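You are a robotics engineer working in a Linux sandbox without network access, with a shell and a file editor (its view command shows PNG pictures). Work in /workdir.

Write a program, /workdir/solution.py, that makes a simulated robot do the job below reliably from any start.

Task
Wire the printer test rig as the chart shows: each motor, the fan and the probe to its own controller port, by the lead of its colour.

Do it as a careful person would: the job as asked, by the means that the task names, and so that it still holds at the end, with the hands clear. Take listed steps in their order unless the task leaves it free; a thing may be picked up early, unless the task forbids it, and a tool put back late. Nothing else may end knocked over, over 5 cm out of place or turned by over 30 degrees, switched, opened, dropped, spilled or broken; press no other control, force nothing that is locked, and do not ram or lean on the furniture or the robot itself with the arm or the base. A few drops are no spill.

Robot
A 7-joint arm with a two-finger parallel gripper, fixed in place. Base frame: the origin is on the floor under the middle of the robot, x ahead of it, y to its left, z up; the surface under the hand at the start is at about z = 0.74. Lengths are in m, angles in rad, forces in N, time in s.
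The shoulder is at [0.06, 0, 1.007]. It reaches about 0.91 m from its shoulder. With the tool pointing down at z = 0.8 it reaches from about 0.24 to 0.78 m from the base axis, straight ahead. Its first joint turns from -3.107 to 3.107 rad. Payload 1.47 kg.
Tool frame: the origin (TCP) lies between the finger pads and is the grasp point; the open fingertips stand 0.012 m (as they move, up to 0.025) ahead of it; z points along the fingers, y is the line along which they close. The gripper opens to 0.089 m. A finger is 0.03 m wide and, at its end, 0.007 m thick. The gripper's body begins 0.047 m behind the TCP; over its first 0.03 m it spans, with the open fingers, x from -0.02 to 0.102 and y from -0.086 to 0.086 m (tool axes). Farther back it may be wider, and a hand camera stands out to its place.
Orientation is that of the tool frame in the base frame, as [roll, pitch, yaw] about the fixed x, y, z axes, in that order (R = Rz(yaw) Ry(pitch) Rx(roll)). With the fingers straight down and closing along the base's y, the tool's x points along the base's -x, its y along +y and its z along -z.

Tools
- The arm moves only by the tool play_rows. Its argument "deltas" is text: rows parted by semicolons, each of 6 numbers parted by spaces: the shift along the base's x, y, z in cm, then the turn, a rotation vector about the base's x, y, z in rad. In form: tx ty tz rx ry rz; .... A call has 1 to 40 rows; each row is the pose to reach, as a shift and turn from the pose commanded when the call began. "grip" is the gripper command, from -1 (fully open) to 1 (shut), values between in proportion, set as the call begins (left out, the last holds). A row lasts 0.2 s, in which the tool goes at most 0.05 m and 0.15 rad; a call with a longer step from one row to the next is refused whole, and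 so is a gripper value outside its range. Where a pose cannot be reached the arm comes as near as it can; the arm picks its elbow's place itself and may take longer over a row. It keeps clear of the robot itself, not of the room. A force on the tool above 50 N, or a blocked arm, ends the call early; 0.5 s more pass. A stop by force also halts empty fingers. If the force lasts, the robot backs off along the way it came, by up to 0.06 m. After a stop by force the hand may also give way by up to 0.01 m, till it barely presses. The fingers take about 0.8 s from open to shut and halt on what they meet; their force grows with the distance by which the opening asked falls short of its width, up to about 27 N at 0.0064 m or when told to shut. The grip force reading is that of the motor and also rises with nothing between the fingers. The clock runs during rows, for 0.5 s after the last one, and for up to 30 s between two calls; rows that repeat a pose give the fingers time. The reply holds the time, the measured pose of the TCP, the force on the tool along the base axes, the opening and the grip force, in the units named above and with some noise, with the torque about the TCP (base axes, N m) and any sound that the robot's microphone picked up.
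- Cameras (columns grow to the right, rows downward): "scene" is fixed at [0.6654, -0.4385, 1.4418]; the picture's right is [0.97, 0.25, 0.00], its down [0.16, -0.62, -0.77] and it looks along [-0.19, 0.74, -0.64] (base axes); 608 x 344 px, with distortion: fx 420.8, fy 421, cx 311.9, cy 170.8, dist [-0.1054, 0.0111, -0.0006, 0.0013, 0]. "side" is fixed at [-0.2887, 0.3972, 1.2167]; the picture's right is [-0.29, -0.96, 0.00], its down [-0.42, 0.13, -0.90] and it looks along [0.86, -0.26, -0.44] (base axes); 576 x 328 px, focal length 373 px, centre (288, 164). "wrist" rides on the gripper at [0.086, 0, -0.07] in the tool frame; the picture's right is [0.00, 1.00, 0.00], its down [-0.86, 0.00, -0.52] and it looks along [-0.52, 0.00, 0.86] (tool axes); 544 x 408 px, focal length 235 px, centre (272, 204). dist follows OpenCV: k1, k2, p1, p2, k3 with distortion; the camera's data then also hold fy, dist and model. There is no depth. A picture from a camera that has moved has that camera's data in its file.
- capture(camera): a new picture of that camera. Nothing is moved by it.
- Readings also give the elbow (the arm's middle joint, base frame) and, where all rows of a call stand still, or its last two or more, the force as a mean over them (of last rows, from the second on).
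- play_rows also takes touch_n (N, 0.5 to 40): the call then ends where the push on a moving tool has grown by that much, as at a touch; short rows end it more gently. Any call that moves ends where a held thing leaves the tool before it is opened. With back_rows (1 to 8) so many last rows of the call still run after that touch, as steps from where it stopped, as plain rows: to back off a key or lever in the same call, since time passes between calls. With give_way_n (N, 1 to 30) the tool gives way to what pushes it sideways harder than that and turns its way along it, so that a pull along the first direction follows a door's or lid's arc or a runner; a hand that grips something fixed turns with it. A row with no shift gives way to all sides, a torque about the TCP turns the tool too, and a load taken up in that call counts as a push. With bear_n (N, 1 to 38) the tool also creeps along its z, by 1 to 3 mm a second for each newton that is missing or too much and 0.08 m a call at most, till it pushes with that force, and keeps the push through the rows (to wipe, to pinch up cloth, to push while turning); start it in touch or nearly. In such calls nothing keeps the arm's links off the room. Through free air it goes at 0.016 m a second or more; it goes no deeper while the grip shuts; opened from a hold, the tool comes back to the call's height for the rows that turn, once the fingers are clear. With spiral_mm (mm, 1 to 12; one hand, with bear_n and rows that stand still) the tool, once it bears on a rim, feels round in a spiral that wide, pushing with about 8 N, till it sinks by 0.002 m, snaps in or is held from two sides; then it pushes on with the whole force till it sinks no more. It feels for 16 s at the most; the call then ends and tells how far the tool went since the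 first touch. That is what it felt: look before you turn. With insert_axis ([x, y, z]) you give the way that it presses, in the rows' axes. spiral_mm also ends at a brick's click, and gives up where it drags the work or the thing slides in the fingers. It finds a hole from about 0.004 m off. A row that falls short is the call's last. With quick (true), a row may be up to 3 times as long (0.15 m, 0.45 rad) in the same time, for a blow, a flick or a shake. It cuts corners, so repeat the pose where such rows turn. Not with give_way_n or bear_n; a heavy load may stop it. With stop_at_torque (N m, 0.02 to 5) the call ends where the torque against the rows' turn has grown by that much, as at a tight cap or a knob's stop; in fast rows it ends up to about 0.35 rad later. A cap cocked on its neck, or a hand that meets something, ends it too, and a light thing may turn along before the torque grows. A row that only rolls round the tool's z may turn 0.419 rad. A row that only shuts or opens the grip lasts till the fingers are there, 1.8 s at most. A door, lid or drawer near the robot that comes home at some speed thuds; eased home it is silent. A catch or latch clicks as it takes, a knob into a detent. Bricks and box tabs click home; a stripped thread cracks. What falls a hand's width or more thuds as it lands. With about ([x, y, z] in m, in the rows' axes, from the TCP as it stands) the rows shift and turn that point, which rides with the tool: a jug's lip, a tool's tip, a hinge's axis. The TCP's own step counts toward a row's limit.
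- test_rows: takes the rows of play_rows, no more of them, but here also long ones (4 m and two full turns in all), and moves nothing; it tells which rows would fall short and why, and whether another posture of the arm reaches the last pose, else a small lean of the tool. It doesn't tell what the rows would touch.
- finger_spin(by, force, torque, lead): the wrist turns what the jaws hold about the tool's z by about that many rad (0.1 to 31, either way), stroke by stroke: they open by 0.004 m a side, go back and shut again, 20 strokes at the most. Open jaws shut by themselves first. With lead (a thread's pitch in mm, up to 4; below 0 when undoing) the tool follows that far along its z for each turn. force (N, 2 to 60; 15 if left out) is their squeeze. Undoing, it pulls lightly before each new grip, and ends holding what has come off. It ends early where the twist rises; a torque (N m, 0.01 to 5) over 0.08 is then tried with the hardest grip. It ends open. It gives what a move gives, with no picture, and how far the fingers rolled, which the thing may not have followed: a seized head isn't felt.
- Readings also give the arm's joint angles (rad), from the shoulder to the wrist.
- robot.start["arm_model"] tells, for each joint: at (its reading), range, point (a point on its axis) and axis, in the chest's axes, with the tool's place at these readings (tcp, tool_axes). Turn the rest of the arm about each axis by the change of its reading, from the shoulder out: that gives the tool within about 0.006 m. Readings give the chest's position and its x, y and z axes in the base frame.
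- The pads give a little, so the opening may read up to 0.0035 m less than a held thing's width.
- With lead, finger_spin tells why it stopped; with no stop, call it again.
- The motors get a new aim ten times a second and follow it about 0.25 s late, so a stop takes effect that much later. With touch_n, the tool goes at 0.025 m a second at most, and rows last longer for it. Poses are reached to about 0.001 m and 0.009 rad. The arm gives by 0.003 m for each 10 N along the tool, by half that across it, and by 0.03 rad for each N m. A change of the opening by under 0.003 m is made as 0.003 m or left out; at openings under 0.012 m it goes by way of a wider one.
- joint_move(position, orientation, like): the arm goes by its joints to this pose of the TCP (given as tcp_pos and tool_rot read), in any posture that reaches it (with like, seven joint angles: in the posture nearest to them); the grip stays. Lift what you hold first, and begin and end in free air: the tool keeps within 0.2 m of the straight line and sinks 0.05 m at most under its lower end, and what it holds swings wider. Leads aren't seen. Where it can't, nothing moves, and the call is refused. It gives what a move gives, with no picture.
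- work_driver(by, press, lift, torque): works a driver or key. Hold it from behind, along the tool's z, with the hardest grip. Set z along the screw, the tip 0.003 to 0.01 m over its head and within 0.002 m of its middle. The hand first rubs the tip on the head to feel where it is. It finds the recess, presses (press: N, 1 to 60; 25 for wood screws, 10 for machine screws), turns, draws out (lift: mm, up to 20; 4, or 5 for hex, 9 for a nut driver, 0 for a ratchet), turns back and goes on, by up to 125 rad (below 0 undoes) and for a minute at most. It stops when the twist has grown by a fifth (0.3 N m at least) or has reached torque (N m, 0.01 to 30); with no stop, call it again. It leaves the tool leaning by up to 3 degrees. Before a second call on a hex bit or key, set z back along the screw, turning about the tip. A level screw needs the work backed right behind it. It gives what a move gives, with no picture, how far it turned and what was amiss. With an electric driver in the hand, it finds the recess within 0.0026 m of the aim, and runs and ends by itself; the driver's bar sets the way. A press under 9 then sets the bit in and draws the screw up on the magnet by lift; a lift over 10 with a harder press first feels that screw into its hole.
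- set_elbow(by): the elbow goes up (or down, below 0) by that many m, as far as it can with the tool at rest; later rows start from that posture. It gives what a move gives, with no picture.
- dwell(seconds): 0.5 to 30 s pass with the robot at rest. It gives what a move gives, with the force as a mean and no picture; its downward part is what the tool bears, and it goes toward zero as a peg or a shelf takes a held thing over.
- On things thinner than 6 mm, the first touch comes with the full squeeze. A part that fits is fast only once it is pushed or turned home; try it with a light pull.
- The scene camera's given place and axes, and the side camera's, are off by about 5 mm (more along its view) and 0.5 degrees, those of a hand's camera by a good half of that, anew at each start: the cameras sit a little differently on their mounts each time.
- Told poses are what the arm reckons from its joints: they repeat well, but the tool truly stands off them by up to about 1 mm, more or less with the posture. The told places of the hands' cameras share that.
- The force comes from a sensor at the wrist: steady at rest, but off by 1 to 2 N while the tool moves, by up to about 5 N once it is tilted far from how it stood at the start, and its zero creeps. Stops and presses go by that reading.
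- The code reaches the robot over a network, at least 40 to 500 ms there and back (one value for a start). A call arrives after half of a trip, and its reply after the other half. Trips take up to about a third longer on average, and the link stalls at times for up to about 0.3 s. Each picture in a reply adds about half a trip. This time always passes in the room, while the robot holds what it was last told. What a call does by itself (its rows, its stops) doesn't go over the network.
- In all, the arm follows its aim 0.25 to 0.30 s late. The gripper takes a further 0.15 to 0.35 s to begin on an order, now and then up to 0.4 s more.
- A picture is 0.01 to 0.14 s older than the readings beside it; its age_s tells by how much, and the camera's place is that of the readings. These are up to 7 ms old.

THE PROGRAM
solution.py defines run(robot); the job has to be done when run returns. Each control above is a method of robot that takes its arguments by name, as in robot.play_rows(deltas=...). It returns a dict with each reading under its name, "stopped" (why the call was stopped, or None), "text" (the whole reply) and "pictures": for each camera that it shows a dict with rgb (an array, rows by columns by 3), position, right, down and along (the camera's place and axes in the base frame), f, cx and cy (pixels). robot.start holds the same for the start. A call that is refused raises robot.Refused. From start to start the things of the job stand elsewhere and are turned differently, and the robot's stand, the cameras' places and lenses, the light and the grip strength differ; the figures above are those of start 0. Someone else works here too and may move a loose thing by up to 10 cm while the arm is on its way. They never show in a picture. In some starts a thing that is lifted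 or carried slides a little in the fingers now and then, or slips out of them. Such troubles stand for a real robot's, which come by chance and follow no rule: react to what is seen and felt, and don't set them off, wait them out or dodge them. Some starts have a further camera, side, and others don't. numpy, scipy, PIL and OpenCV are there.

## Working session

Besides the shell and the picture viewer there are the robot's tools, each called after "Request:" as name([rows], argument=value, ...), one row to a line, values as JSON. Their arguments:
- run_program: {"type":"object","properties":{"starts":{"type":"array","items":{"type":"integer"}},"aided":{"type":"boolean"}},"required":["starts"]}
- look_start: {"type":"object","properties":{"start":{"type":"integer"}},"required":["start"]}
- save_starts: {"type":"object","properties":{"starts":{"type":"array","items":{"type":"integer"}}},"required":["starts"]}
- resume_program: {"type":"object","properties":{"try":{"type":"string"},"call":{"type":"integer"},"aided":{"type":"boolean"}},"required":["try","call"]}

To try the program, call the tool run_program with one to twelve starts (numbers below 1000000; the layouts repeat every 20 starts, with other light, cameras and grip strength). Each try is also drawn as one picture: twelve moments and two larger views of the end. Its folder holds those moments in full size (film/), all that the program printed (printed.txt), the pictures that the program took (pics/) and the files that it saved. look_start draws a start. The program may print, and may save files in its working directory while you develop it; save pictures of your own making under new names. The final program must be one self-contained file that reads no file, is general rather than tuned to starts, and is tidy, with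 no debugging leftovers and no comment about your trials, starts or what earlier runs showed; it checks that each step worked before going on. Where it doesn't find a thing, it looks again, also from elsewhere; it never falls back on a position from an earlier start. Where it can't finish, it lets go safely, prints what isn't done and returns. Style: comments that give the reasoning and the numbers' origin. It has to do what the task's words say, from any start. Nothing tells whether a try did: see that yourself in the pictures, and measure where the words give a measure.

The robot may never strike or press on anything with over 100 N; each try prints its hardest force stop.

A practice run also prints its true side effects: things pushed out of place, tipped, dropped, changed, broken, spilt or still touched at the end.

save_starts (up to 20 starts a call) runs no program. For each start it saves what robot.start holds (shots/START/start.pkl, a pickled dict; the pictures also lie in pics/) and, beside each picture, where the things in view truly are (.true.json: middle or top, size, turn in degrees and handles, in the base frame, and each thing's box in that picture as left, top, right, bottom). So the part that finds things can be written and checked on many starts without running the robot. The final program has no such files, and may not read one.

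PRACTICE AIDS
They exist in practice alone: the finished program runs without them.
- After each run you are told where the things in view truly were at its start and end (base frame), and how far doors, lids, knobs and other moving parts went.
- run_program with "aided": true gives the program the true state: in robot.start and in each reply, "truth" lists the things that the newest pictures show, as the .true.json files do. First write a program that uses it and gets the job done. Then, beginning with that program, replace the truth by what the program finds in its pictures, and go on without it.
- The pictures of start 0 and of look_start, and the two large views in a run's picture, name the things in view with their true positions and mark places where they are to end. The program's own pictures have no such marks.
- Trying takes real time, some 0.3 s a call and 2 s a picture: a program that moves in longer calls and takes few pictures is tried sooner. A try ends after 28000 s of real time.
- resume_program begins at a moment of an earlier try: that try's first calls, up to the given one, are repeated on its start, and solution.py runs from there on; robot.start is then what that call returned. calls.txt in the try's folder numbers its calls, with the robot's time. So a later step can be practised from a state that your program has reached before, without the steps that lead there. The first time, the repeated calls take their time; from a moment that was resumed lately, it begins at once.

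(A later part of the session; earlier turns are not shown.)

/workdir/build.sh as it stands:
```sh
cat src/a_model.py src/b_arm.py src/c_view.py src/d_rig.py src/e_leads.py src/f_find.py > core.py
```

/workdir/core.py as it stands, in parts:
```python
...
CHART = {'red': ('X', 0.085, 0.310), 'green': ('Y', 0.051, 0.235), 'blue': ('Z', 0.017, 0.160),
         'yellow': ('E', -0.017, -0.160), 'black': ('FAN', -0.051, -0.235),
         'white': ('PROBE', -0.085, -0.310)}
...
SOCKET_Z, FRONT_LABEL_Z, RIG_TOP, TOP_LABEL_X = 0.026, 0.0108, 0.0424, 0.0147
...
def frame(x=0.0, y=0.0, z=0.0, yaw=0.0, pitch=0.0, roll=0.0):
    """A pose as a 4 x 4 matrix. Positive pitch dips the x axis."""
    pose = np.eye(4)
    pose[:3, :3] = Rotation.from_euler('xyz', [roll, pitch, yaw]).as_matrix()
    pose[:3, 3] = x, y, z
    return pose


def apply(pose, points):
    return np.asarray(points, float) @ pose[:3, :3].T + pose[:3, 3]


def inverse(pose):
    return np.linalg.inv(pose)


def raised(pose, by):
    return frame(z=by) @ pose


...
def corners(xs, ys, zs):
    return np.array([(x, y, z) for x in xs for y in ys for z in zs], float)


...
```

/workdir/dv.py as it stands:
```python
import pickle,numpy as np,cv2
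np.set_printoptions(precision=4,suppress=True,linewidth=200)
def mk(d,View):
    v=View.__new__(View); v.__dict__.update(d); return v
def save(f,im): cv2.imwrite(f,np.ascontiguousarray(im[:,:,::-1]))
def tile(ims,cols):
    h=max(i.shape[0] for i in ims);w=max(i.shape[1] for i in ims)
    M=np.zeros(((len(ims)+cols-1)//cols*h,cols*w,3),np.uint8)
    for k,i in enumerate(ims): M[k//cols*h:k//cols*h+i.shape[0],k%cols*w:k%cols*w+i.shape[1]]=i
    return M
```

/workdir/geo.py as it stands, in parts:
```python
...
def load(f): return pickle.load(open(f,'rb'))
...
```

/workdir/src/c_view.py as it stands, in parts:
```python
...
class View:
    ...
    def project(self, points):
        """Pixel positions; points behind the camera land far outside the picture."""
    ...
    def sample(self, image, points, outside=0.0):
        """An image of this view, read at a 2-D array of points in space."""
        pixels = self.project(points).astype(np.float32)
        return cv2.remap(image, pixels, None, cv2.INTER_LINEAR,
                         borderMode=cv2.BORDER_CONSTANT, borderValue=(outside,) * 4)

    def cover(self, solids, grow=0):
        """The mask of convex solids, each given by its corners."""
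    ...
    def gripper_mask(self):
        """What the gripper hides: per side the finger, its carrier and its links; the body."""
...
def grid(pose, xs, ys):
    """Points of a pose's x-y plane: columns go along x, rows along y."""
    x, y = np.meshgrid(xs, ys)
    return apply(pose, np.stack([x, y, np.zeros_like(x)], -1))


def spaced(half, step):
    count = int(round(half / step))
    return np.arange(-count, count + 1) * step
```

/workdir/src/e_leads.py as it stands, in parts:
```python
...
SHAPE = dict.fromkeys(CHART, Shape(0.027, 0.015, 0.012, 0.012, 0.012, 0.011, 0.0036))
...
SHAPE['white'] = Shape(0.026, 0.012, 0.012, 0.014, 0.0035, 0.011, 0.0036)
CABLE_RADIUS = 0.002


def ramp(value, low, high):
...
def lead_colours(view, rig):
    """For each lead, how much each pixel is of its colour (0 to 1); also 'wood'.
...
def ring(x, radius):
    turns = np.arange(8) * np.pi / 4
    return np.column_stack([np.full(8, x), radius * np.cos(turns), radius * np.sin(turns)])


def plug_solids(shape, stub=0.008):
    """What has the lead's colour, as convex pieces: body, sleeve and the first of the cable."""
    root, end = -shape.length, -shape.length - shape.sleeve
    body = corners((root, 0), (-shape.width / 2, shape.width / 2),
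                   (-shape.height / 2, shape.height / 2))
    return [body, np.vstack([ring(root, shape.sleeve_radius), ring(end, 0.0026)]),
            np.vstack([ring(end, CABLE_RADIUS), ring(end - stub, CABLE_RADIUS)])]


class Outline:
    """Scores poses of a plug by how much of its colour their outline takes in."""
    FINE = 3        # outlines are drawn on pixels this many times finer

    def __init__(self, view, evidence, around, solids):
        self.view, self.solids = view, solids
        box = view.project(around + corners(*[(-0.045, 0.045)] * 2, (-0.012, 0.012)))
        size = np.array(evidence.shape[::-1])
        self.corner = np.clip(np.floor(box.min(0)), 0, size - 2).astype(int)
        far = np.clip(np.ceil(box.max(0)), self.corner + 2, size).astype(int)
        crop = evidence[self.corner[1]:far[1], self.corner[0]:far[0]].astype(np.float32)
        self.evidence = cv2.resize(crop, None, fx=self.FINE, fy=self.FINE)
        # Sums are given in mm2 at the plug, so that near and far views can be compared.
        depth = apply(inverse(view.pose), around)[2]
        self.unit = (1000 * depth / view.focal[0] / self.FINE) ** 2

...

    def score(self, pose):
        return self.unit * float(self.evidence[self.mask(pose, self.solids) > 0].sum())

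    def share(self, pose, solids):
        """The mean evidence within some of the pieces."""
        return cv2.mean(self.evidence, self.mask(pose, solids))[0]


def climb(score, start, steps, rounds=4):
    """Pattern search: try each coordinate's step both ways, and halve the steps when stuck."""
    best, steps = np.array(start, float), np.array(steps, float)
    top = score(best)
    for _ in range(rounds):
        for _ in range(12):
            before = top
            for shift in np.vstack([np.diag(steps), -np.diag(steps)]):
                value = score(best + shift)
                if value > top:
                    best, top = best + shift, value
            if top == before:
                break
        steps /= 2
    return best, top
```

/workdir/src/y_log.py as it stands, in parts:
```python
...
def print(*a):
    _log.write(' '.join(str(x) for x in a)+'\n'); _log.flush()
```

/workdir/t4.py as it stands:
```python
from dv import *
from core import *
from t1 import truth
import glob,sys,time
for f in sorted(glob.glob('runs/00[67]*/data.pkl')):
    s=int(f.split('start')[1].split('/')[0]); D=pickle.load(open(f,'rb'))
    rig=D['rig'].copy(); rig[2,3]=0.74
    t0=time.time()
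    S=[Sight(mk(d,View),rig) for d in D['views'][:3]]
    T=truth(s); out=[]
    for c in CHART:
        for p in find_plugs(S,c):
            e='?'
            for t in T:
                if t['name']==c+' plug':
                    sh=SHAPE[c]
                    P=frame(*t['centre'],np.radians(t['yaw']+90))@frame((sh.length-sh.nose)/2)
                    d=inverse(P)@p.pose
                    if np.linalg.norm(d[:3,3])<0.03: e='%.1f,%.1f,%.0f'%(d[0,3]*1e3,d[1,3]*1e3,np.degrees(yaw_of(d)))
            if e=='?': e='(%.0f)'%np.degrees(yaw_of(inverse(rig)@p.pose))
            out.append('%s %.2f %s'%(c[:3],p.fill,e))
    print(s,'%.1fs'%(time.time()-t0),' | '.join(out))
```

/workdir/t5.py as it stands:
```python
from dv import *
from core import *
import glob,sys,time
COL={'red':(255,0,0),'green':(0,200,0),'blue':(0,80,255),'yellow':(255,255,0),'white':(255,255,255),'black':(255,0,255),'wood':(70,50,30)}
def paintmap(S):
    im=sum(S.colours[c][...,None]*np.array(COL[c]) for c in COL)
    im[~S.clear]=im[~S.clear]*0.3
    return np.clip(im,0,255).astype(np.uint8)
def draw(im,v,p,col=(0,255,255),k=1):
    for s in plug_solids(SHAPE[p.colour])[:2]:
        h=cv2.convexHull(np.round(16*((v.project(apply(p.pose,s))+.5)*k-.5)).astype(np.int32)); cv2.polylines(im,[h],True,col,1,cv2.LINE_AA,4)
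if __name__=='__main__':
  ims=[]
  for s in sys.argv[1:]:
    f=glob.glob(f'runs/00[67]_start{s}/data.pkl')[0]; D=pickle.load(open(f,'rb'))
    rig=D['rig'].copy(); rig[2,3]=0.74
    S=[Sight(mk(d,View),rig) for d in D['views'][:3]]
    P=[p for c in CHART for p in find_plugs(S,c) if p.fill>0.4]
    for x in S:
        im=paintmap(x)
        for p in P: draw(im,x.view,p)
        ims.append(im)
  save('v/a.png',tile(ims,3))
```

View /workdir/v/a.png

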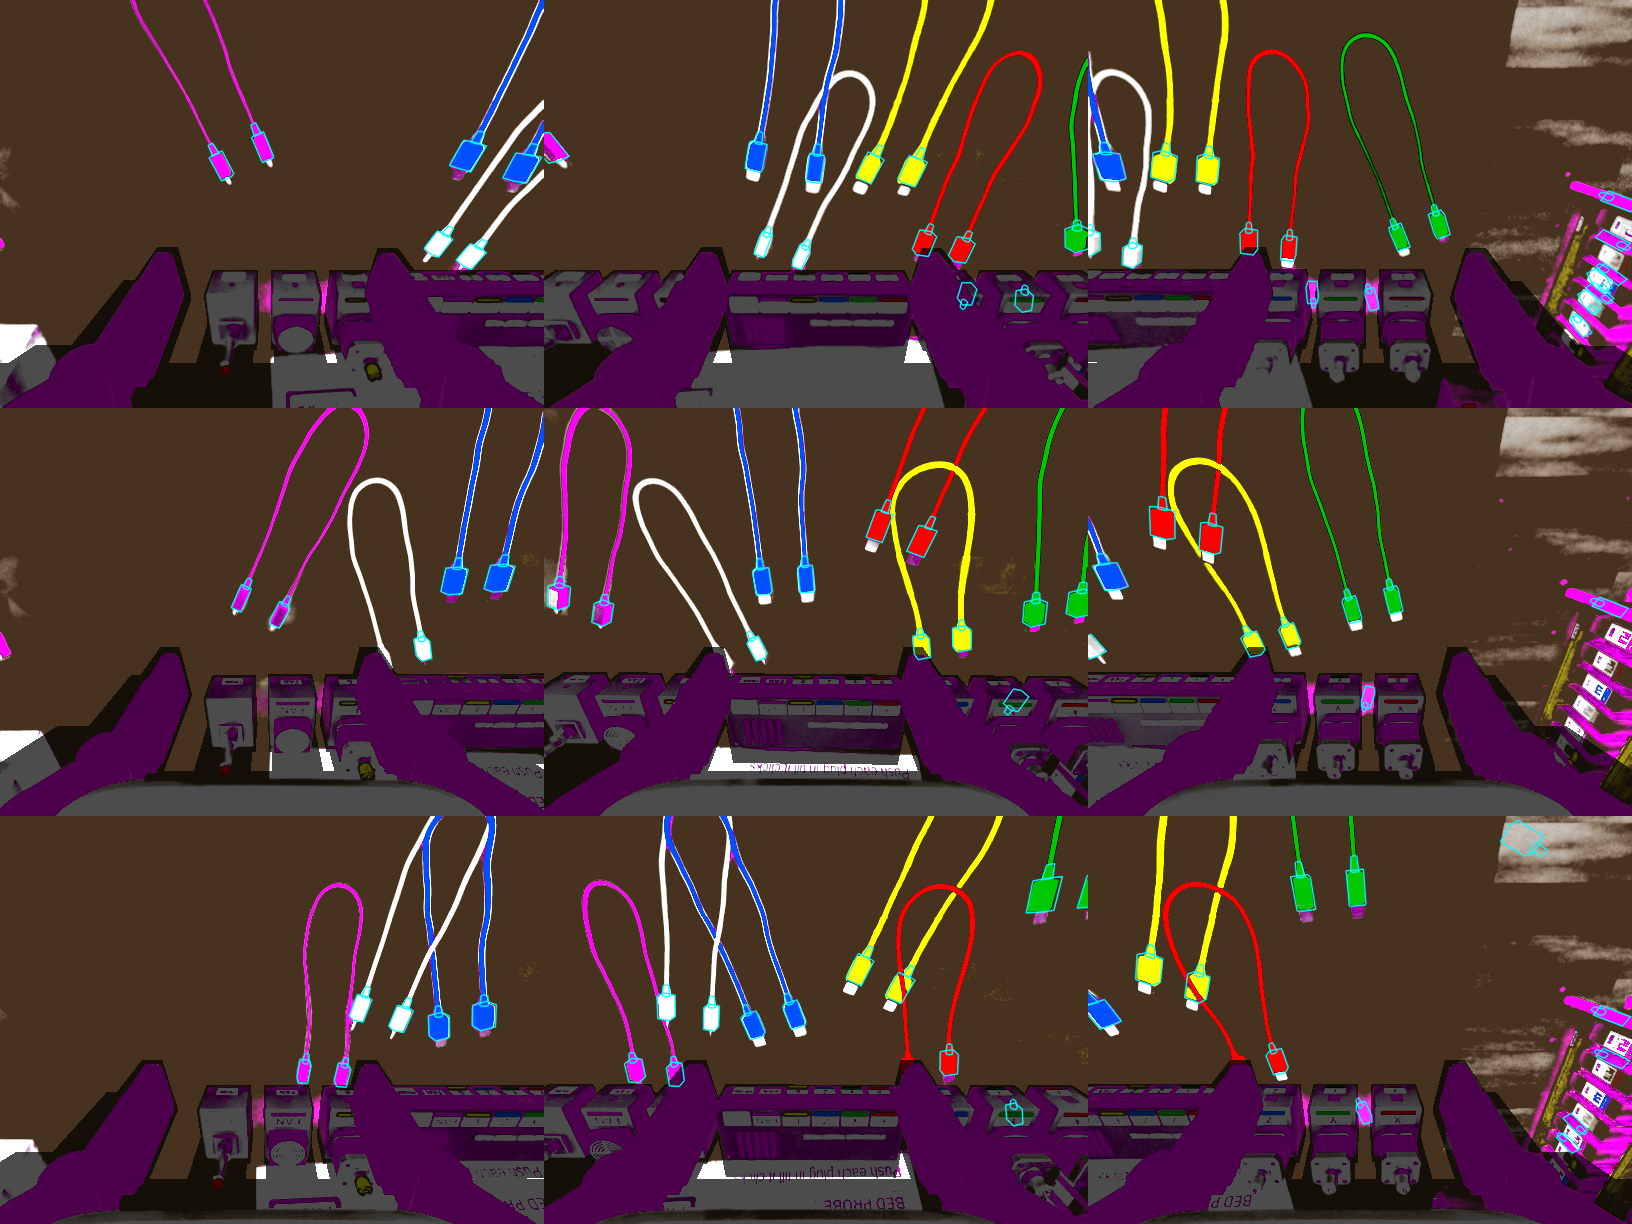

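```bash
cd /workdir; python3 - <<'EOF'
s=open('src/e_leads.py').read()
a=s.index('def plug_solids'); b=s.index('class Outline')
s=s[:a]+'''def body_solid(shape, swell=0.0):
    wide, high = shape.width / 2 + swell, shape.height / 2 + swell
    return corners((-shape.length - swell, swell), (-wide, wide), (-high, high))


def plug_solids(shape, swell=0.0):
    """What has the lead's colour, as convex pieces: the body, the sleeve, 8 mm of cable."""
    root, end = -shape.length, -shape.length - shape.sleeve
    thin = CABLE_RADIUS + swell
    return [body_solid(shape, swell),
            np.vstack([ring(root, shape.sleeve_radius + swell), ring(end, thin + 0.0006)]),
            np.vstack([ring(end, thin), ring(end - 0.008, thin)])]


'''+s[b:]
s=s.replace('''    turns = np.arange(8) * np.pi / 4
    return np.column_stack([np.full(8, x), radius * np.cos(turns), radius * np.sin(turns)])''','''    return OCTAGON * radius + (x, 0, 0)''')
s=s.replace("CABLE_RADIUS = 0.002\n","CABLE_RADIUS = 0.002\nOCTAGON = np.array([(0, np.cos(k * np.pi / 4), np.sin(k * np.pi / 4)) for k in range(8)])\n")
s=s.replace('''    def __init__(self, view, evidence, around, solids):
        self.view, self.solids = view, solids
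        box = view.project(around + corners(*[(-0.045, 0.045)] * 2, (-0.012, 0.012)))''','''    def __init__(self, view, evidence, around):
        self.view = view
        box = view.project(around + corners(*[(-0.04, 0.04)] * 2, (-0.012, 0.012)))''')
s=s.replace('''    def score(self, pose):
        return self.unit * float(self.evidence[self.mask(pose, self.solids) > 0].sum())
''','''    def score(self, pose, solids):
        mask = self.mask(pose, solids)
        return self.unit * cv2.mean(self.evidence, mask)[0] * cv2.countNonZero(mask)
''')
s=s[:s.index('''
    def share(self, pose, solids):''')]+s[s.index('\n\ndef climb'):]
open('src/e_leads.py','w').write(s)
s=open('src/c_view.py').read()
open('src/c_view.py','w').write(s)
EOF
cat > src/f_find.py <<'EOF'


def rig_solids():
    """The controller and the six devices with what stands on them, in the rig frame."""
    solids = [corners((0, 0.11), (-0.109, 0.109), (0, RIG_TOP))]
    for _, _, y in CHART.values():
        solids.append(corners((0, 0.085), (y - 0.027, y + 0.027), (0, RIG_TOP)))
        solids.append(corners((0.03, 0.085), (y - 0.023, y + 0.023), (RIG_TOP, 0.105)))
    return solids


class Sight:
    """A view with its pixels sorted by lead; what the gripper or the rig covers is left out."""

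    def __init__(self, view, rig):
        self.view, self.rig = view, rig
        self.colours = lead_colours(view, rig)
        self.open = ~view.gripper_mask()
        # The gaps between the boxes lie in deep shadow, so the row counts as one block.
        row = corners((0, 0.11), (-0.338, 0.338), (0, RIG_TOP))
        self.clear = self.open & ~view.cover([apply(rig, solid) for solid in rig_solids() + [row]], 1)

    def evidence(self, colour, where):
        """+1 for the lead's colour, -1 for bare wood, a little less than 0 for anything else."""
        own = self.colours[colour]
        return ((own - np.maximum(self.colours['wood'], 0.2) * (1 - own)) * where).astype(np.float32)

    def thick_spots(self, evidence):
        """Places before the rig where the colour is wider than two cables side by side."""
        step = 0.001
        points = grid(raised(self.rig, 0.006) @ frame(-0.19), spaced(0.21, step), spaced(0.55, step))
        disc = cv2.getStructuringElement(cv2.MORPH_ELLIPSE, (13, 13)).astype(np.float32)
        level = cv2.filter2D(self.view.sample(evidence, points), -1, disc / disc.sum())
        level = cv2.GaussianBlur(level, (0, 0), 3)
        peaks = (level > 0.3) & (level >= cv2.dilate(level, np.ones((15, 15), np.uint8)))
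        return sorted(zip(level[peaks], points[peaks]), key=lambda spot: -spot[0])[:8]


def tally(sights, names, masks):
    """The share of pixels of the named colours within one mask per sight; None if unseen."""
    masks = [mask & sight.clear for sight, mask in zip(sights, masks)]
    count = sum(mask.sum() for mask in masks)
    if count < 20:
        return None
    return sum(sight.colours[name][mask].sum() for sight, mask in zip(sights, masks) for name in names) / count


Plug = namedtuple('Plug', 'colour pose fill')


def body_middle(plug):
    return apply(plug.pose, (-SHAPE[plug.colour].length / 2, 0, 0))


def fit_plug(sights, evidences, colour, spot):
    """The plug that lies with its body's middle near a spot, or None if that is no plug."""
    shape = SHAPE[colour]
    outlines = [Outline(sight.view, evidence, spot) for sight, evidence in zip(sights, evidences)]
    outlines = [outline for outline in outlines if outline.evidence.max() > 0.5]

    def pose_of(x):
        return frame(spot[0] + x[0], spot[1] + x[1], spot[2], x[2]) @ frame(shape.length / 2)

    def score(x):
        # Colours bleed or shrink at their edges; a free swell keeps that from shifting the fit.
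        pose, solids = pose_of(x), plug_solids(shape, np.clip(x[3], -0.001, 0.0015))
        return sum(outline.score(pose, solids) for outline in outlines)

    start = max(((0, 0, turn, 0) for turn in np.arange(12) * np.pi / 12), key=score)
    best, _ = climb(score, start, (0.003, 0.003, 0.15, 0), 2)
    # The body looks the same from both ends; only the sleeve and the cable tell them apart.
    best, _ = max((climb(score, best + (0, 0, flip, 0), (0.002, 0.002, 0.08, 0), 2) for flip in (0, np.pi)),
                  key=lambda fit: fit[1])
    pose = pose_of(climb(score, best, (0.001, 0.001, 0.04, 0.0006), 3)[0])

    def masks(solids):
        return [sight.view.cover([apply(pose, solid) for solid in solids]) for sight in sights]

    fill = tally(sights, [colour], masks([body_solid(shape, -0.0015)]))
    halo = [far & ~near for far, near in zip(masks([body_solid(shape, 0.007)]), masks(plug_solids(shape, 0.002)))]
    # A plug is mostly of its colour even with a cable across it, and wood shows round it.
    if (fill or 0) < 0.55 or (tally(sights, ['wood'], halo) or 0) < 0.35 or tally(sights, [colour], halo) > 0.3:
        return None
    return Plug(colour, pose, fill)


def find_plugs(sights, colour, known=(), near=None):
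    """The loose plugs of a lead, clearest first; those at the known poses are left out."""
    solids = [apply(pose, solid) for pose in known for solid in plug_solids(SHAPE[colour], 0.002)]
    evidences = [sight.evidence(colour, sight.clear & ~sight.view.cover(solids)) for sight in sights]
    spots = sorted((spot for sight, evidence in zip(sights, evidences)
                    for spot in sight.thick_spots(evidence)), key=lambda spot: -spot[0])
    tried, plugs = [], []
    for _, spot in spots:
        if any(np.linalg.norm(spot - other) < 0.013 for other in tried):
            continue
        if near is not None and np.linalg.norm(spot - near) > 0.03:
            continue
        plug = fit_plug(sights, evidences, colour, spot)
        tried.append(spot)
        if plug and all(np.linalg.norm(body_middle(plug) - body_middle(other)) > 0.011 for other in plugs):
            tried.append(body_middle(plug))
            plugs.append(plug)
    return sorted(plugs, key=lambda plug: -plug.fill)
EOF
sed -i 's/for shift in np.vstack(\[np.diag(steps), -np.diag(steps)\]):/for shift in np.vstack([np.diag(steps), -np.diag(steps)])[np.tile(steps > 0, 2)]:/' src/e_leads.py
sh build.sh; python3 t4.py;  sed -e 's/D\[.views.\]\[:3\]/D["views"][3:]/' t4.py > t4b.py; python3 t4b.py
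```

```text
12 2.3s red 1.00 0.1,-0.2,0 | red 1.00 -0.1,-0.7,0 | gre 0.99 0.4,-0.8,0 | gre 0.98 -0.0,-0.2,-0 | blu 1.00 -0.4,-0.4,0 | blu 0.97 -0.2,-0.7,0 | yel 1.00 -1.4,-1.2,-0 | yel 1.00 -0.7,-0.4,1 | bla 1.00 (70) | bla 0.99 0.4,-0.0,-1 | bla 0.88 -0.4,0.7,-0 | bla 0.87 (65) | bla 0.76 (-122) | bla 0.66 (55) | whi 1.00 (-31) | whi 1.00 (-33)
2 1.8s red 1.00 -1.7,0.2,0 | red 0.99 -1.1,0.1,1 | gre 0.99 -1.5,0.2,-1 | gre 0.99 -1.1,0.6,-0 | blu 1.00 -1.3,0.5,0 | blu 1.00 -2.0,0.6,-1 | yel 0.98 -3.7,-0.2,0 | yel 0.98 -3.1,-0.3,-0 | bla 1.00 (72) | bla 0.99 -0.4,0.3,-1 | bla 0.95 -1.6,0.8,-1 | bla 0.84 (65) | bla 0.67 (-128) | whi 1.00 (23) | whi 1.00 (25) | whi 0.69 (174) | whi 0.56 (-109)
4 2.3s red 0.99 -1.2,-0.8,1 | red 0.97 -1.5,-1.6,-0 | gre 0.97 -1.7,-1.1,0 | gre 0.96 -1.7,-0.9,0 | blu 0.99 -0.6,-0.6,1 | blu 0.99 -1.2,-0.9,1 | yel 0.99 -3.2,-0.5,-1 | yel 0.99 -3.4,-1.1,-1 | bla 1.00 (70) | bla 0.98 -0.3,-0.4,0 | bla 0.98 (72) | bla 0.93 (-117) | bla 0.90 -0.6,0.4,1 | bla 0.77 (56) | bla 0.77 (56) | whi 0.99 (-22) | whi 0.99 (-23) | whi 0.94 (-136) | whi 0.56 (166) | whi 0.55 (161)
5 2.1s red 1.00 -2.1,1.9,-0 | red 1.00 -1.2,1.4,-1 | gre 0.99 -1.1,2.4,1 | gre 0.98 -0.5,2.1,0 | blu 1.00 -0.5,1.8,1 | blu 0.99 -0.8,1.7,0 | yel 1.00 -1.3,1.4,-0 | yel 0.97 -0.8,1.8,-0 | bla 1.00 (71) | bla 0.76 -1.4,2.0,-0 | bla 0.72 -1.7,1.8,1 | whi 1.00 (21) | whi 0.97 (20) | whi 0.60 (-110)
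9 2.3s red 0.97 -0.6,1.2,1 | red 0.97 0.2,0.1,-0 | gre 1.00 -0.1,0.9,-0 | gre 0.98 -0.6,-0.0,-0 | blu 0.99 -0.4,-0.5,-2 | blu 0.99 -0.0,0.5,-0 | yel 0.98 -1.4,0.3,-1 | yel 0.98 -1.3,1.1,0 | bla 1.00 (71) | bla 1.00 0.6,1.8,0 | bla 0.97 0.3,3.0,3 | bla 0.80 (-118) | bla 0.66 (57) | whi 1.00 (34) | whi 0.99 (36) | whi 0.66 (171) | whi 0.63 (-100) | whi 0.61 (-17)
0 2.0s red 0.99 -1.3,-0.4,-0 | red 0.98 -0.9,-0.2,0 | gre 0.97 -0.8,0.3,1 | gre 0.97 -1.5,0.2,1 | blu 1.00 -0.4,0.0,0 | blu 1.00 -0.8,-0.2,1 | yel 0.98 -3.2,-0.2,0 | yel 0.97 -1.6,0.4,0 | bla 1.00 (71) | bla 0.99 (-108) | bla 0.96 (66) | bla 0.93 -1.0,0.2,-0 | bla 0.83 -0.7,0.1,1 | bla 0.71 (-128) | whi 1.00 (-7) | whi 1.00 (-7)
14 2.4s red 0.99 -0.6,0.0,1 | red 0.97 -1.3,-1.0,-1 | gre 0.95 0.6,-1.2,1 | gre 0.94 -0.3,-1.6,1 | blu 1.00 -1.4,-1.3,-0 | blu 0.98 -1.0,-2.1,-1 | yel 0.97 -3.0,-1.6,-1 | yel 0.97 -2.0,-1.0,-1 | bla 1.00 (71) | bla 0.99 (72) | bla 0.94 -0.5,-0.6,-0 | bla 0.93 -1.4,-0.4,-0 | bla 0.89 (-118) | bla 0.72 (55) | whi 1.00 (6) | whi 1.00 (2) | whi 0.59 (-85)
16 2.2s red 0.99 -2.0,-1.5,-1 | red 0.98 -2.2,-1.0,-1 | gre 0.98 -1.5,-0.3,1 | gre 0.98 -1.8,-0.6,-0 | blu 0.99 -1.1,-0.3,-0 | blu 0.99 -2.0,-0.4,-0 | yel 0.98 -3.5,2.7,2 | yel 0.97 -3.6,0.7,-1 | bla 1.00 (72) | bla 0.98 -1.3,-0.8,0 | bla 0.80 (-117) | bla 0.79 -0.9,0.7,0 | whi 1.00 (-23) | whi 0.99 (-23)
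27 1.8s red 1.00 -0.4,1.8,-0 | red 0.98 -2.1,0.8,-0 | gre 1.00 -1.9,0.9,-1 | gre 0.99 -0.7,0.6,-0 | blu 0.99 -1.3,1.3,0 | blu 0.99 -1.2,1.2,0 | yel 0.99 -2.7,1.8,-0 | yel 0.72 -4.3,0.9,-0 | bla 1.00 (72) | bla 0.99 0.2,1.0,-2 | bla 0.98 -0.1,1.6,-1 | bla 0.85 (63) | whi 1.00 (-11) | whi 1.00 (-12)
12 4.4s red 1.00 0.2,0.5,1 | red 1.00 -0.3,-0.2,0 | gre 1.00 0.1,-0.7,-0 | gre 1.00 0.2,-0.1,0 | blu 1.00 -0.2,-0.4,-0 | blu 1.00 -0.3,-0.0,1 | yel 1.00 -0.4,-0.3,1 | yel 1.00 -0.5,-1.2,-1 | bla 1.00 0.0,1.1,0 | bla 0.99 0.1,0.2,0 | bla 0.69 (55) | bla 0.56 (-137) | whi 1.00 (-33) | whi 1.00 (-31) | whi 0.62 (25)
2 3.9s red 1.00 -1.9,-0.1,0 | red 1.00 -1.9,-0.1,0 | blu 1.00 -2.2,1.6,0 | blu 1.00 -1.4,0.7,-0 | yel 1.00 -2.9,0.0,1 | yel 1.00 -4.1,-0.1,1 | bla 1.00 -1.3,1.1,-2 | bla 1.00 -1.5,1.4,-1 | bla 0.84 (65) | bla 0.75 (50) | bla 0.73 (-7) | bla 0.67 (82) | bla 0.66 (60) | bla 0.62 (47) | bla 0.57 (-129) | bla 0.55 (57) | whi 1.00 (22) | whi 1.00 (25) | whi 0.82 (-134) | whi 0.68 (162) | whi 0.65 (33) | whi 0.58 (166) | whi 0.57 (171)
4 4.6s red 1.00 -1.1,-0.9,1 | red 0.99 -1.3,-1.3,-0 | gre 1.00 -2.0,-1.5,0 | gre 0.99 -1.7,-0.8,-0 | blu 1.00 -1.3,-0.9,-0 | blu 1.00 -0.9,-0.6,0 | yel 1.00 -1.6,-0.9,-1 | yel 0.99 -0.9,-0.8,-1 | bla 1.00 -0.3,0.2,0 | bla 0.87 -0.4,0.1,1 | bla 0.79 (-9) | bla 0.65 (55) | bla 0.62 (-131) | bla 0.61 (62) | bla 0.61 (60) | whi 1.00 (-21) | whi 1.00 (-21) | whi 0.90 (-135) | whi 0.79 (162) | whi 0.65 (-1) | whi 0.64 (-17) | whi 0.55 (170)
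5 4.4s red 1.00 -1.5,1.6,-0 | red 1.00 -1.8,1.6,-1 | gre 1.00 -0.9,1.8,-0 | gre 1.00 -0.5,2.0,-0 | blu 1.00 -0.5,2.0,0 | blu 1.00 -0.7,2.1,1 | yel 1.00 -1.9,1.3,-0 | yel 1.00 -1.7,2.0,-0 | bla 0.88 -1.3,1.8,-0 | bla 0.87 -2.9,1.9,1 | bla 0.82 (54) | bla 0.75 (-128) | bla 0.63 (50) | whi 1.00 (20) | whi 1.00 (20) | whi 0.59 (165) | whi 0.57 (-176) | whi 0.56 (157) | whi 0.55 (-176)
9 4.1s red 1.00 0.1,1.2,1 | red 0.99 0.2,0.1,-1 | gre 1.00 -0.3,0.6,1 | gre 1.00 -0.3,0.2,1 | blu 1.00 -0.1,0.2,-0 | blu 1.00 -0.4,-0.3,-3 | yel 0.99 -0.6,0.5,-1 | yel 0.99 -0.6,0.7,-1 | bla 0.98 0.1,2.5,3 | bla 0.98 0.9,1.4,-1 | bla 0.84 (54) | bla 0.77 (-2) | bla 0.72 (49) | whi 1.00 (36) | whi 1.00 (36) | whi 0.66 (25) | whi 0.63 (6) | whi 0.59 (4) | whi 0.58 (-35) | whi 0.55 (1)
0 5.3s red 1.00 -1.1,-0.5,-0 | red 1.00 -1.1,-0.3,1 | gre 0.99 -0.7,-0.5,-1 | blu 1.00 -0.4,0.2,1 | blu 1.00 -0.8,0.0,0 | yel 1.00 -1.9,0.2,-0 | yel 1.00 -2.0,-0.7,-0 | bla 0.99 0.3,-0.3,0 | bla 0.97 -1.4,0.2,0 | bla 0.76 (-34) | bla 0.64 (55) | bla 0.58 (146) | whi 1.00 (-6) | whi 1.00 (-7) | whi 0.91 (-136) | whi 0.66 (25) | whi 0.65 (28) | whi 0.63 (153) | whi 0.62 (-166) | whi 0.56 (18)
14 4.8s red 1.00 -1.6,-0.8,-1 | red 0.99 -1.9,0.2,-0 | gre 0.99 -1.0,-1.9,0 | gre 0.98 -0.5,-1.2,1 | blu 1.00 -1.5,0.3,2 | blu 1.00 -1.1,-1.4,-1 | yel 0.99 -2.7,-0.9,-1 | yel 0.99 -2.2,-0.8,-0 | bla 0.99 -1.2,-0.2,1 | bla 0.95 -0.3,-0.9,-1 | bla 0.83 (72) | bla 0.65 (-145) | bla 0.63 (-129) | whi 1.00 (5) | whi 0.98 (2) | whi 0.87 (41) | whi 0.87 (44) | whi 0.78 (-99) | whi 0.71 (26) | whi 0.65 (1)
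16 4.5s red 1.00 -1.9,-1.6,-0 | red 1.00 -2.1,-1.3,-0 | gre 1.00 -1.9,-1.3,-0 | gre 1.00 -2.4,-1.3,0 | blu 1.00 -2.1,-0.8,0 | blu 1.00 -1.9,-0.9,-0 | yel 1.00 -2.4,0.4,-0 | yel 0.99 -3.8,0.5,-0 | bla 0.97 -1.2,-0.3,0 | bla 0.83 -1.5,-1.1,-0 | bla 0.82 (62) | bla 0.76 (174) | bla 0.71 (54) | bla 0.69 (73) | bla 0.59 (60) | bla 0.56 (-93) | whi 1.00 (-23) | whi 1.00 (-22) | whi 0.94 (-135) | whi 0.64 (176) | whi 0.62 (23) | whi 0.60 (-174)
27 4.7s red 1.00 -1.8,1.0,-1 | red 0.99 -1.4,2.1,0 | blu 1.00 -0.8,1.6,0 | blu 1.00 -1.1,0.7,-1 | yel 0.99 -2.3,1.4,-0 | yel 0.76 -3.6,0.3,-1 | bla 1.00 -0.6,2.1,-0 | bla 1.00 1.2,1.2,0 | bla 0.75 (52) | bla 0.70 (-117) | bla 0.69 (45) | bla 0.61 (56) | whi 1.00 (-11) | whi 1.00 (-11) | whi 0.55 (24)
```

```bash
cd /workdir; cat > t6.py <<'EOF'
from t5 import *
from t1 import truth
ims=[];rect=[]
for f in sorted(glob.glob('runs/00[67]*/data.pkl')):
    s=int(f.split('start')[1].split('/')[0]); D=pickle.load(open(f,'rb'))
    rig=D['rig'].copy(); rig[2,3]=0.74
    S=[Sight(mk(d,View),rig) for d in D['views'][:3]]
    pts=grid(rig@frame(-0.12,yaw=np.pi/2),spaced(0.65,0.0025),spaced(0.25,0.0025))
    im=np.concatenate([x.view.sample(x.view.rgb,pts[:,sl]) for x,sl in zip(S,(slice(0,208),slice(208,312),slice(312,None)))],1)
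    for y in (-0.5,-0.4,0.4,0.5): cv2.line(im,(int(260+y/0.0025),0),(int(260+y/0.0025),10),(255,0,0),1)
    rect.append(im)
    print(s,[(c[:2],apply(inverse(rig),p.pose[:3,3])[:2].round(2).tolist()) for c in('black','white') for p in find_plugs(S,c) if abs(apply(inverse(rig),p.pose[:3,3])[1])>0.33])
    if s in (2,16,9):
      S=[Sight(mk(d,View),rig) for d in D['views'][3:]]
      for c in ('yellow','red'):
        p=find_plugs(S,c)[0]
        x=min(S,key=lambda x:np.linalg.norm(x.view.project(body_middle(p))-(272,180)))
        u,v=x.view.project(body_middle(p)).astype(int)
        for src in (x.view.rgb,paintmap(x)):
            big=cv2.resize(src,None,fx=3,fy=3,interpolation=cv2.INTER_CUBIC); draw(big,x.view,p,k=3)
            ims.append(big[max(0,3*v-130):3*v+130,max(0,3*u-130):3*u+130])
A=tile(rect,3);B=tile(ims,6)
save('v/a.png',tile([A,B],1)[:A.shape[0]+B.shape[0]])
EOF
python3 t6.py
```

```text
12 [('bl', [-0.09, 0.55]), ('bl', [-0.04, 0.58]), ('bl', [-0.01, 0.55]), ('bl', [0.04, 0.58])]
2 [('bl', [-0.09, 0.56]), ('bl', [-0.04, 0.58]), ('bl', [0.02, 0.56]), ('wh', [-0.26, 0.39])]
4 [('bl', [-0.09, 0.55]), ('bl', [-0.1, 0.53]), ('bl', [-0.05, 0.54]), ('bl', [0.04, 0.58]), ('bl', [0.01, 0.58]), ('wh', [0.0, 0.55]), ('wh', [-0.03, 0.56])]
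5 [('bl', [-0.09, 0.56]), ('wh', [-0.27, 0.39])]
9 [('bl', [-0.1, 0.55]), ('bl', [-0.06, 0.55]), ('bl', [0.03, 0.58])]
0 [('bl', [-0.09, 0.55]), ('bl', [-0.11, 0.5]), ('bl', [-0.04, 0.58]), ('bl', [0.02, 0.56])]
14 [('bl', [-0.09, 0.55]), ('bl', [-0.1, 0.53]), ('bl', [-0.05, 0.55]), ('bl', [0.04, 0.58]), ('wh', [-0.26, 0.39])]
16 [('bl', [-0.09, 0.56]), ('bl', [-0.05, 0.56])]
27 [('bl', [-0.09, 0.56]), ('bl', [-0.04, 0.59])]
```

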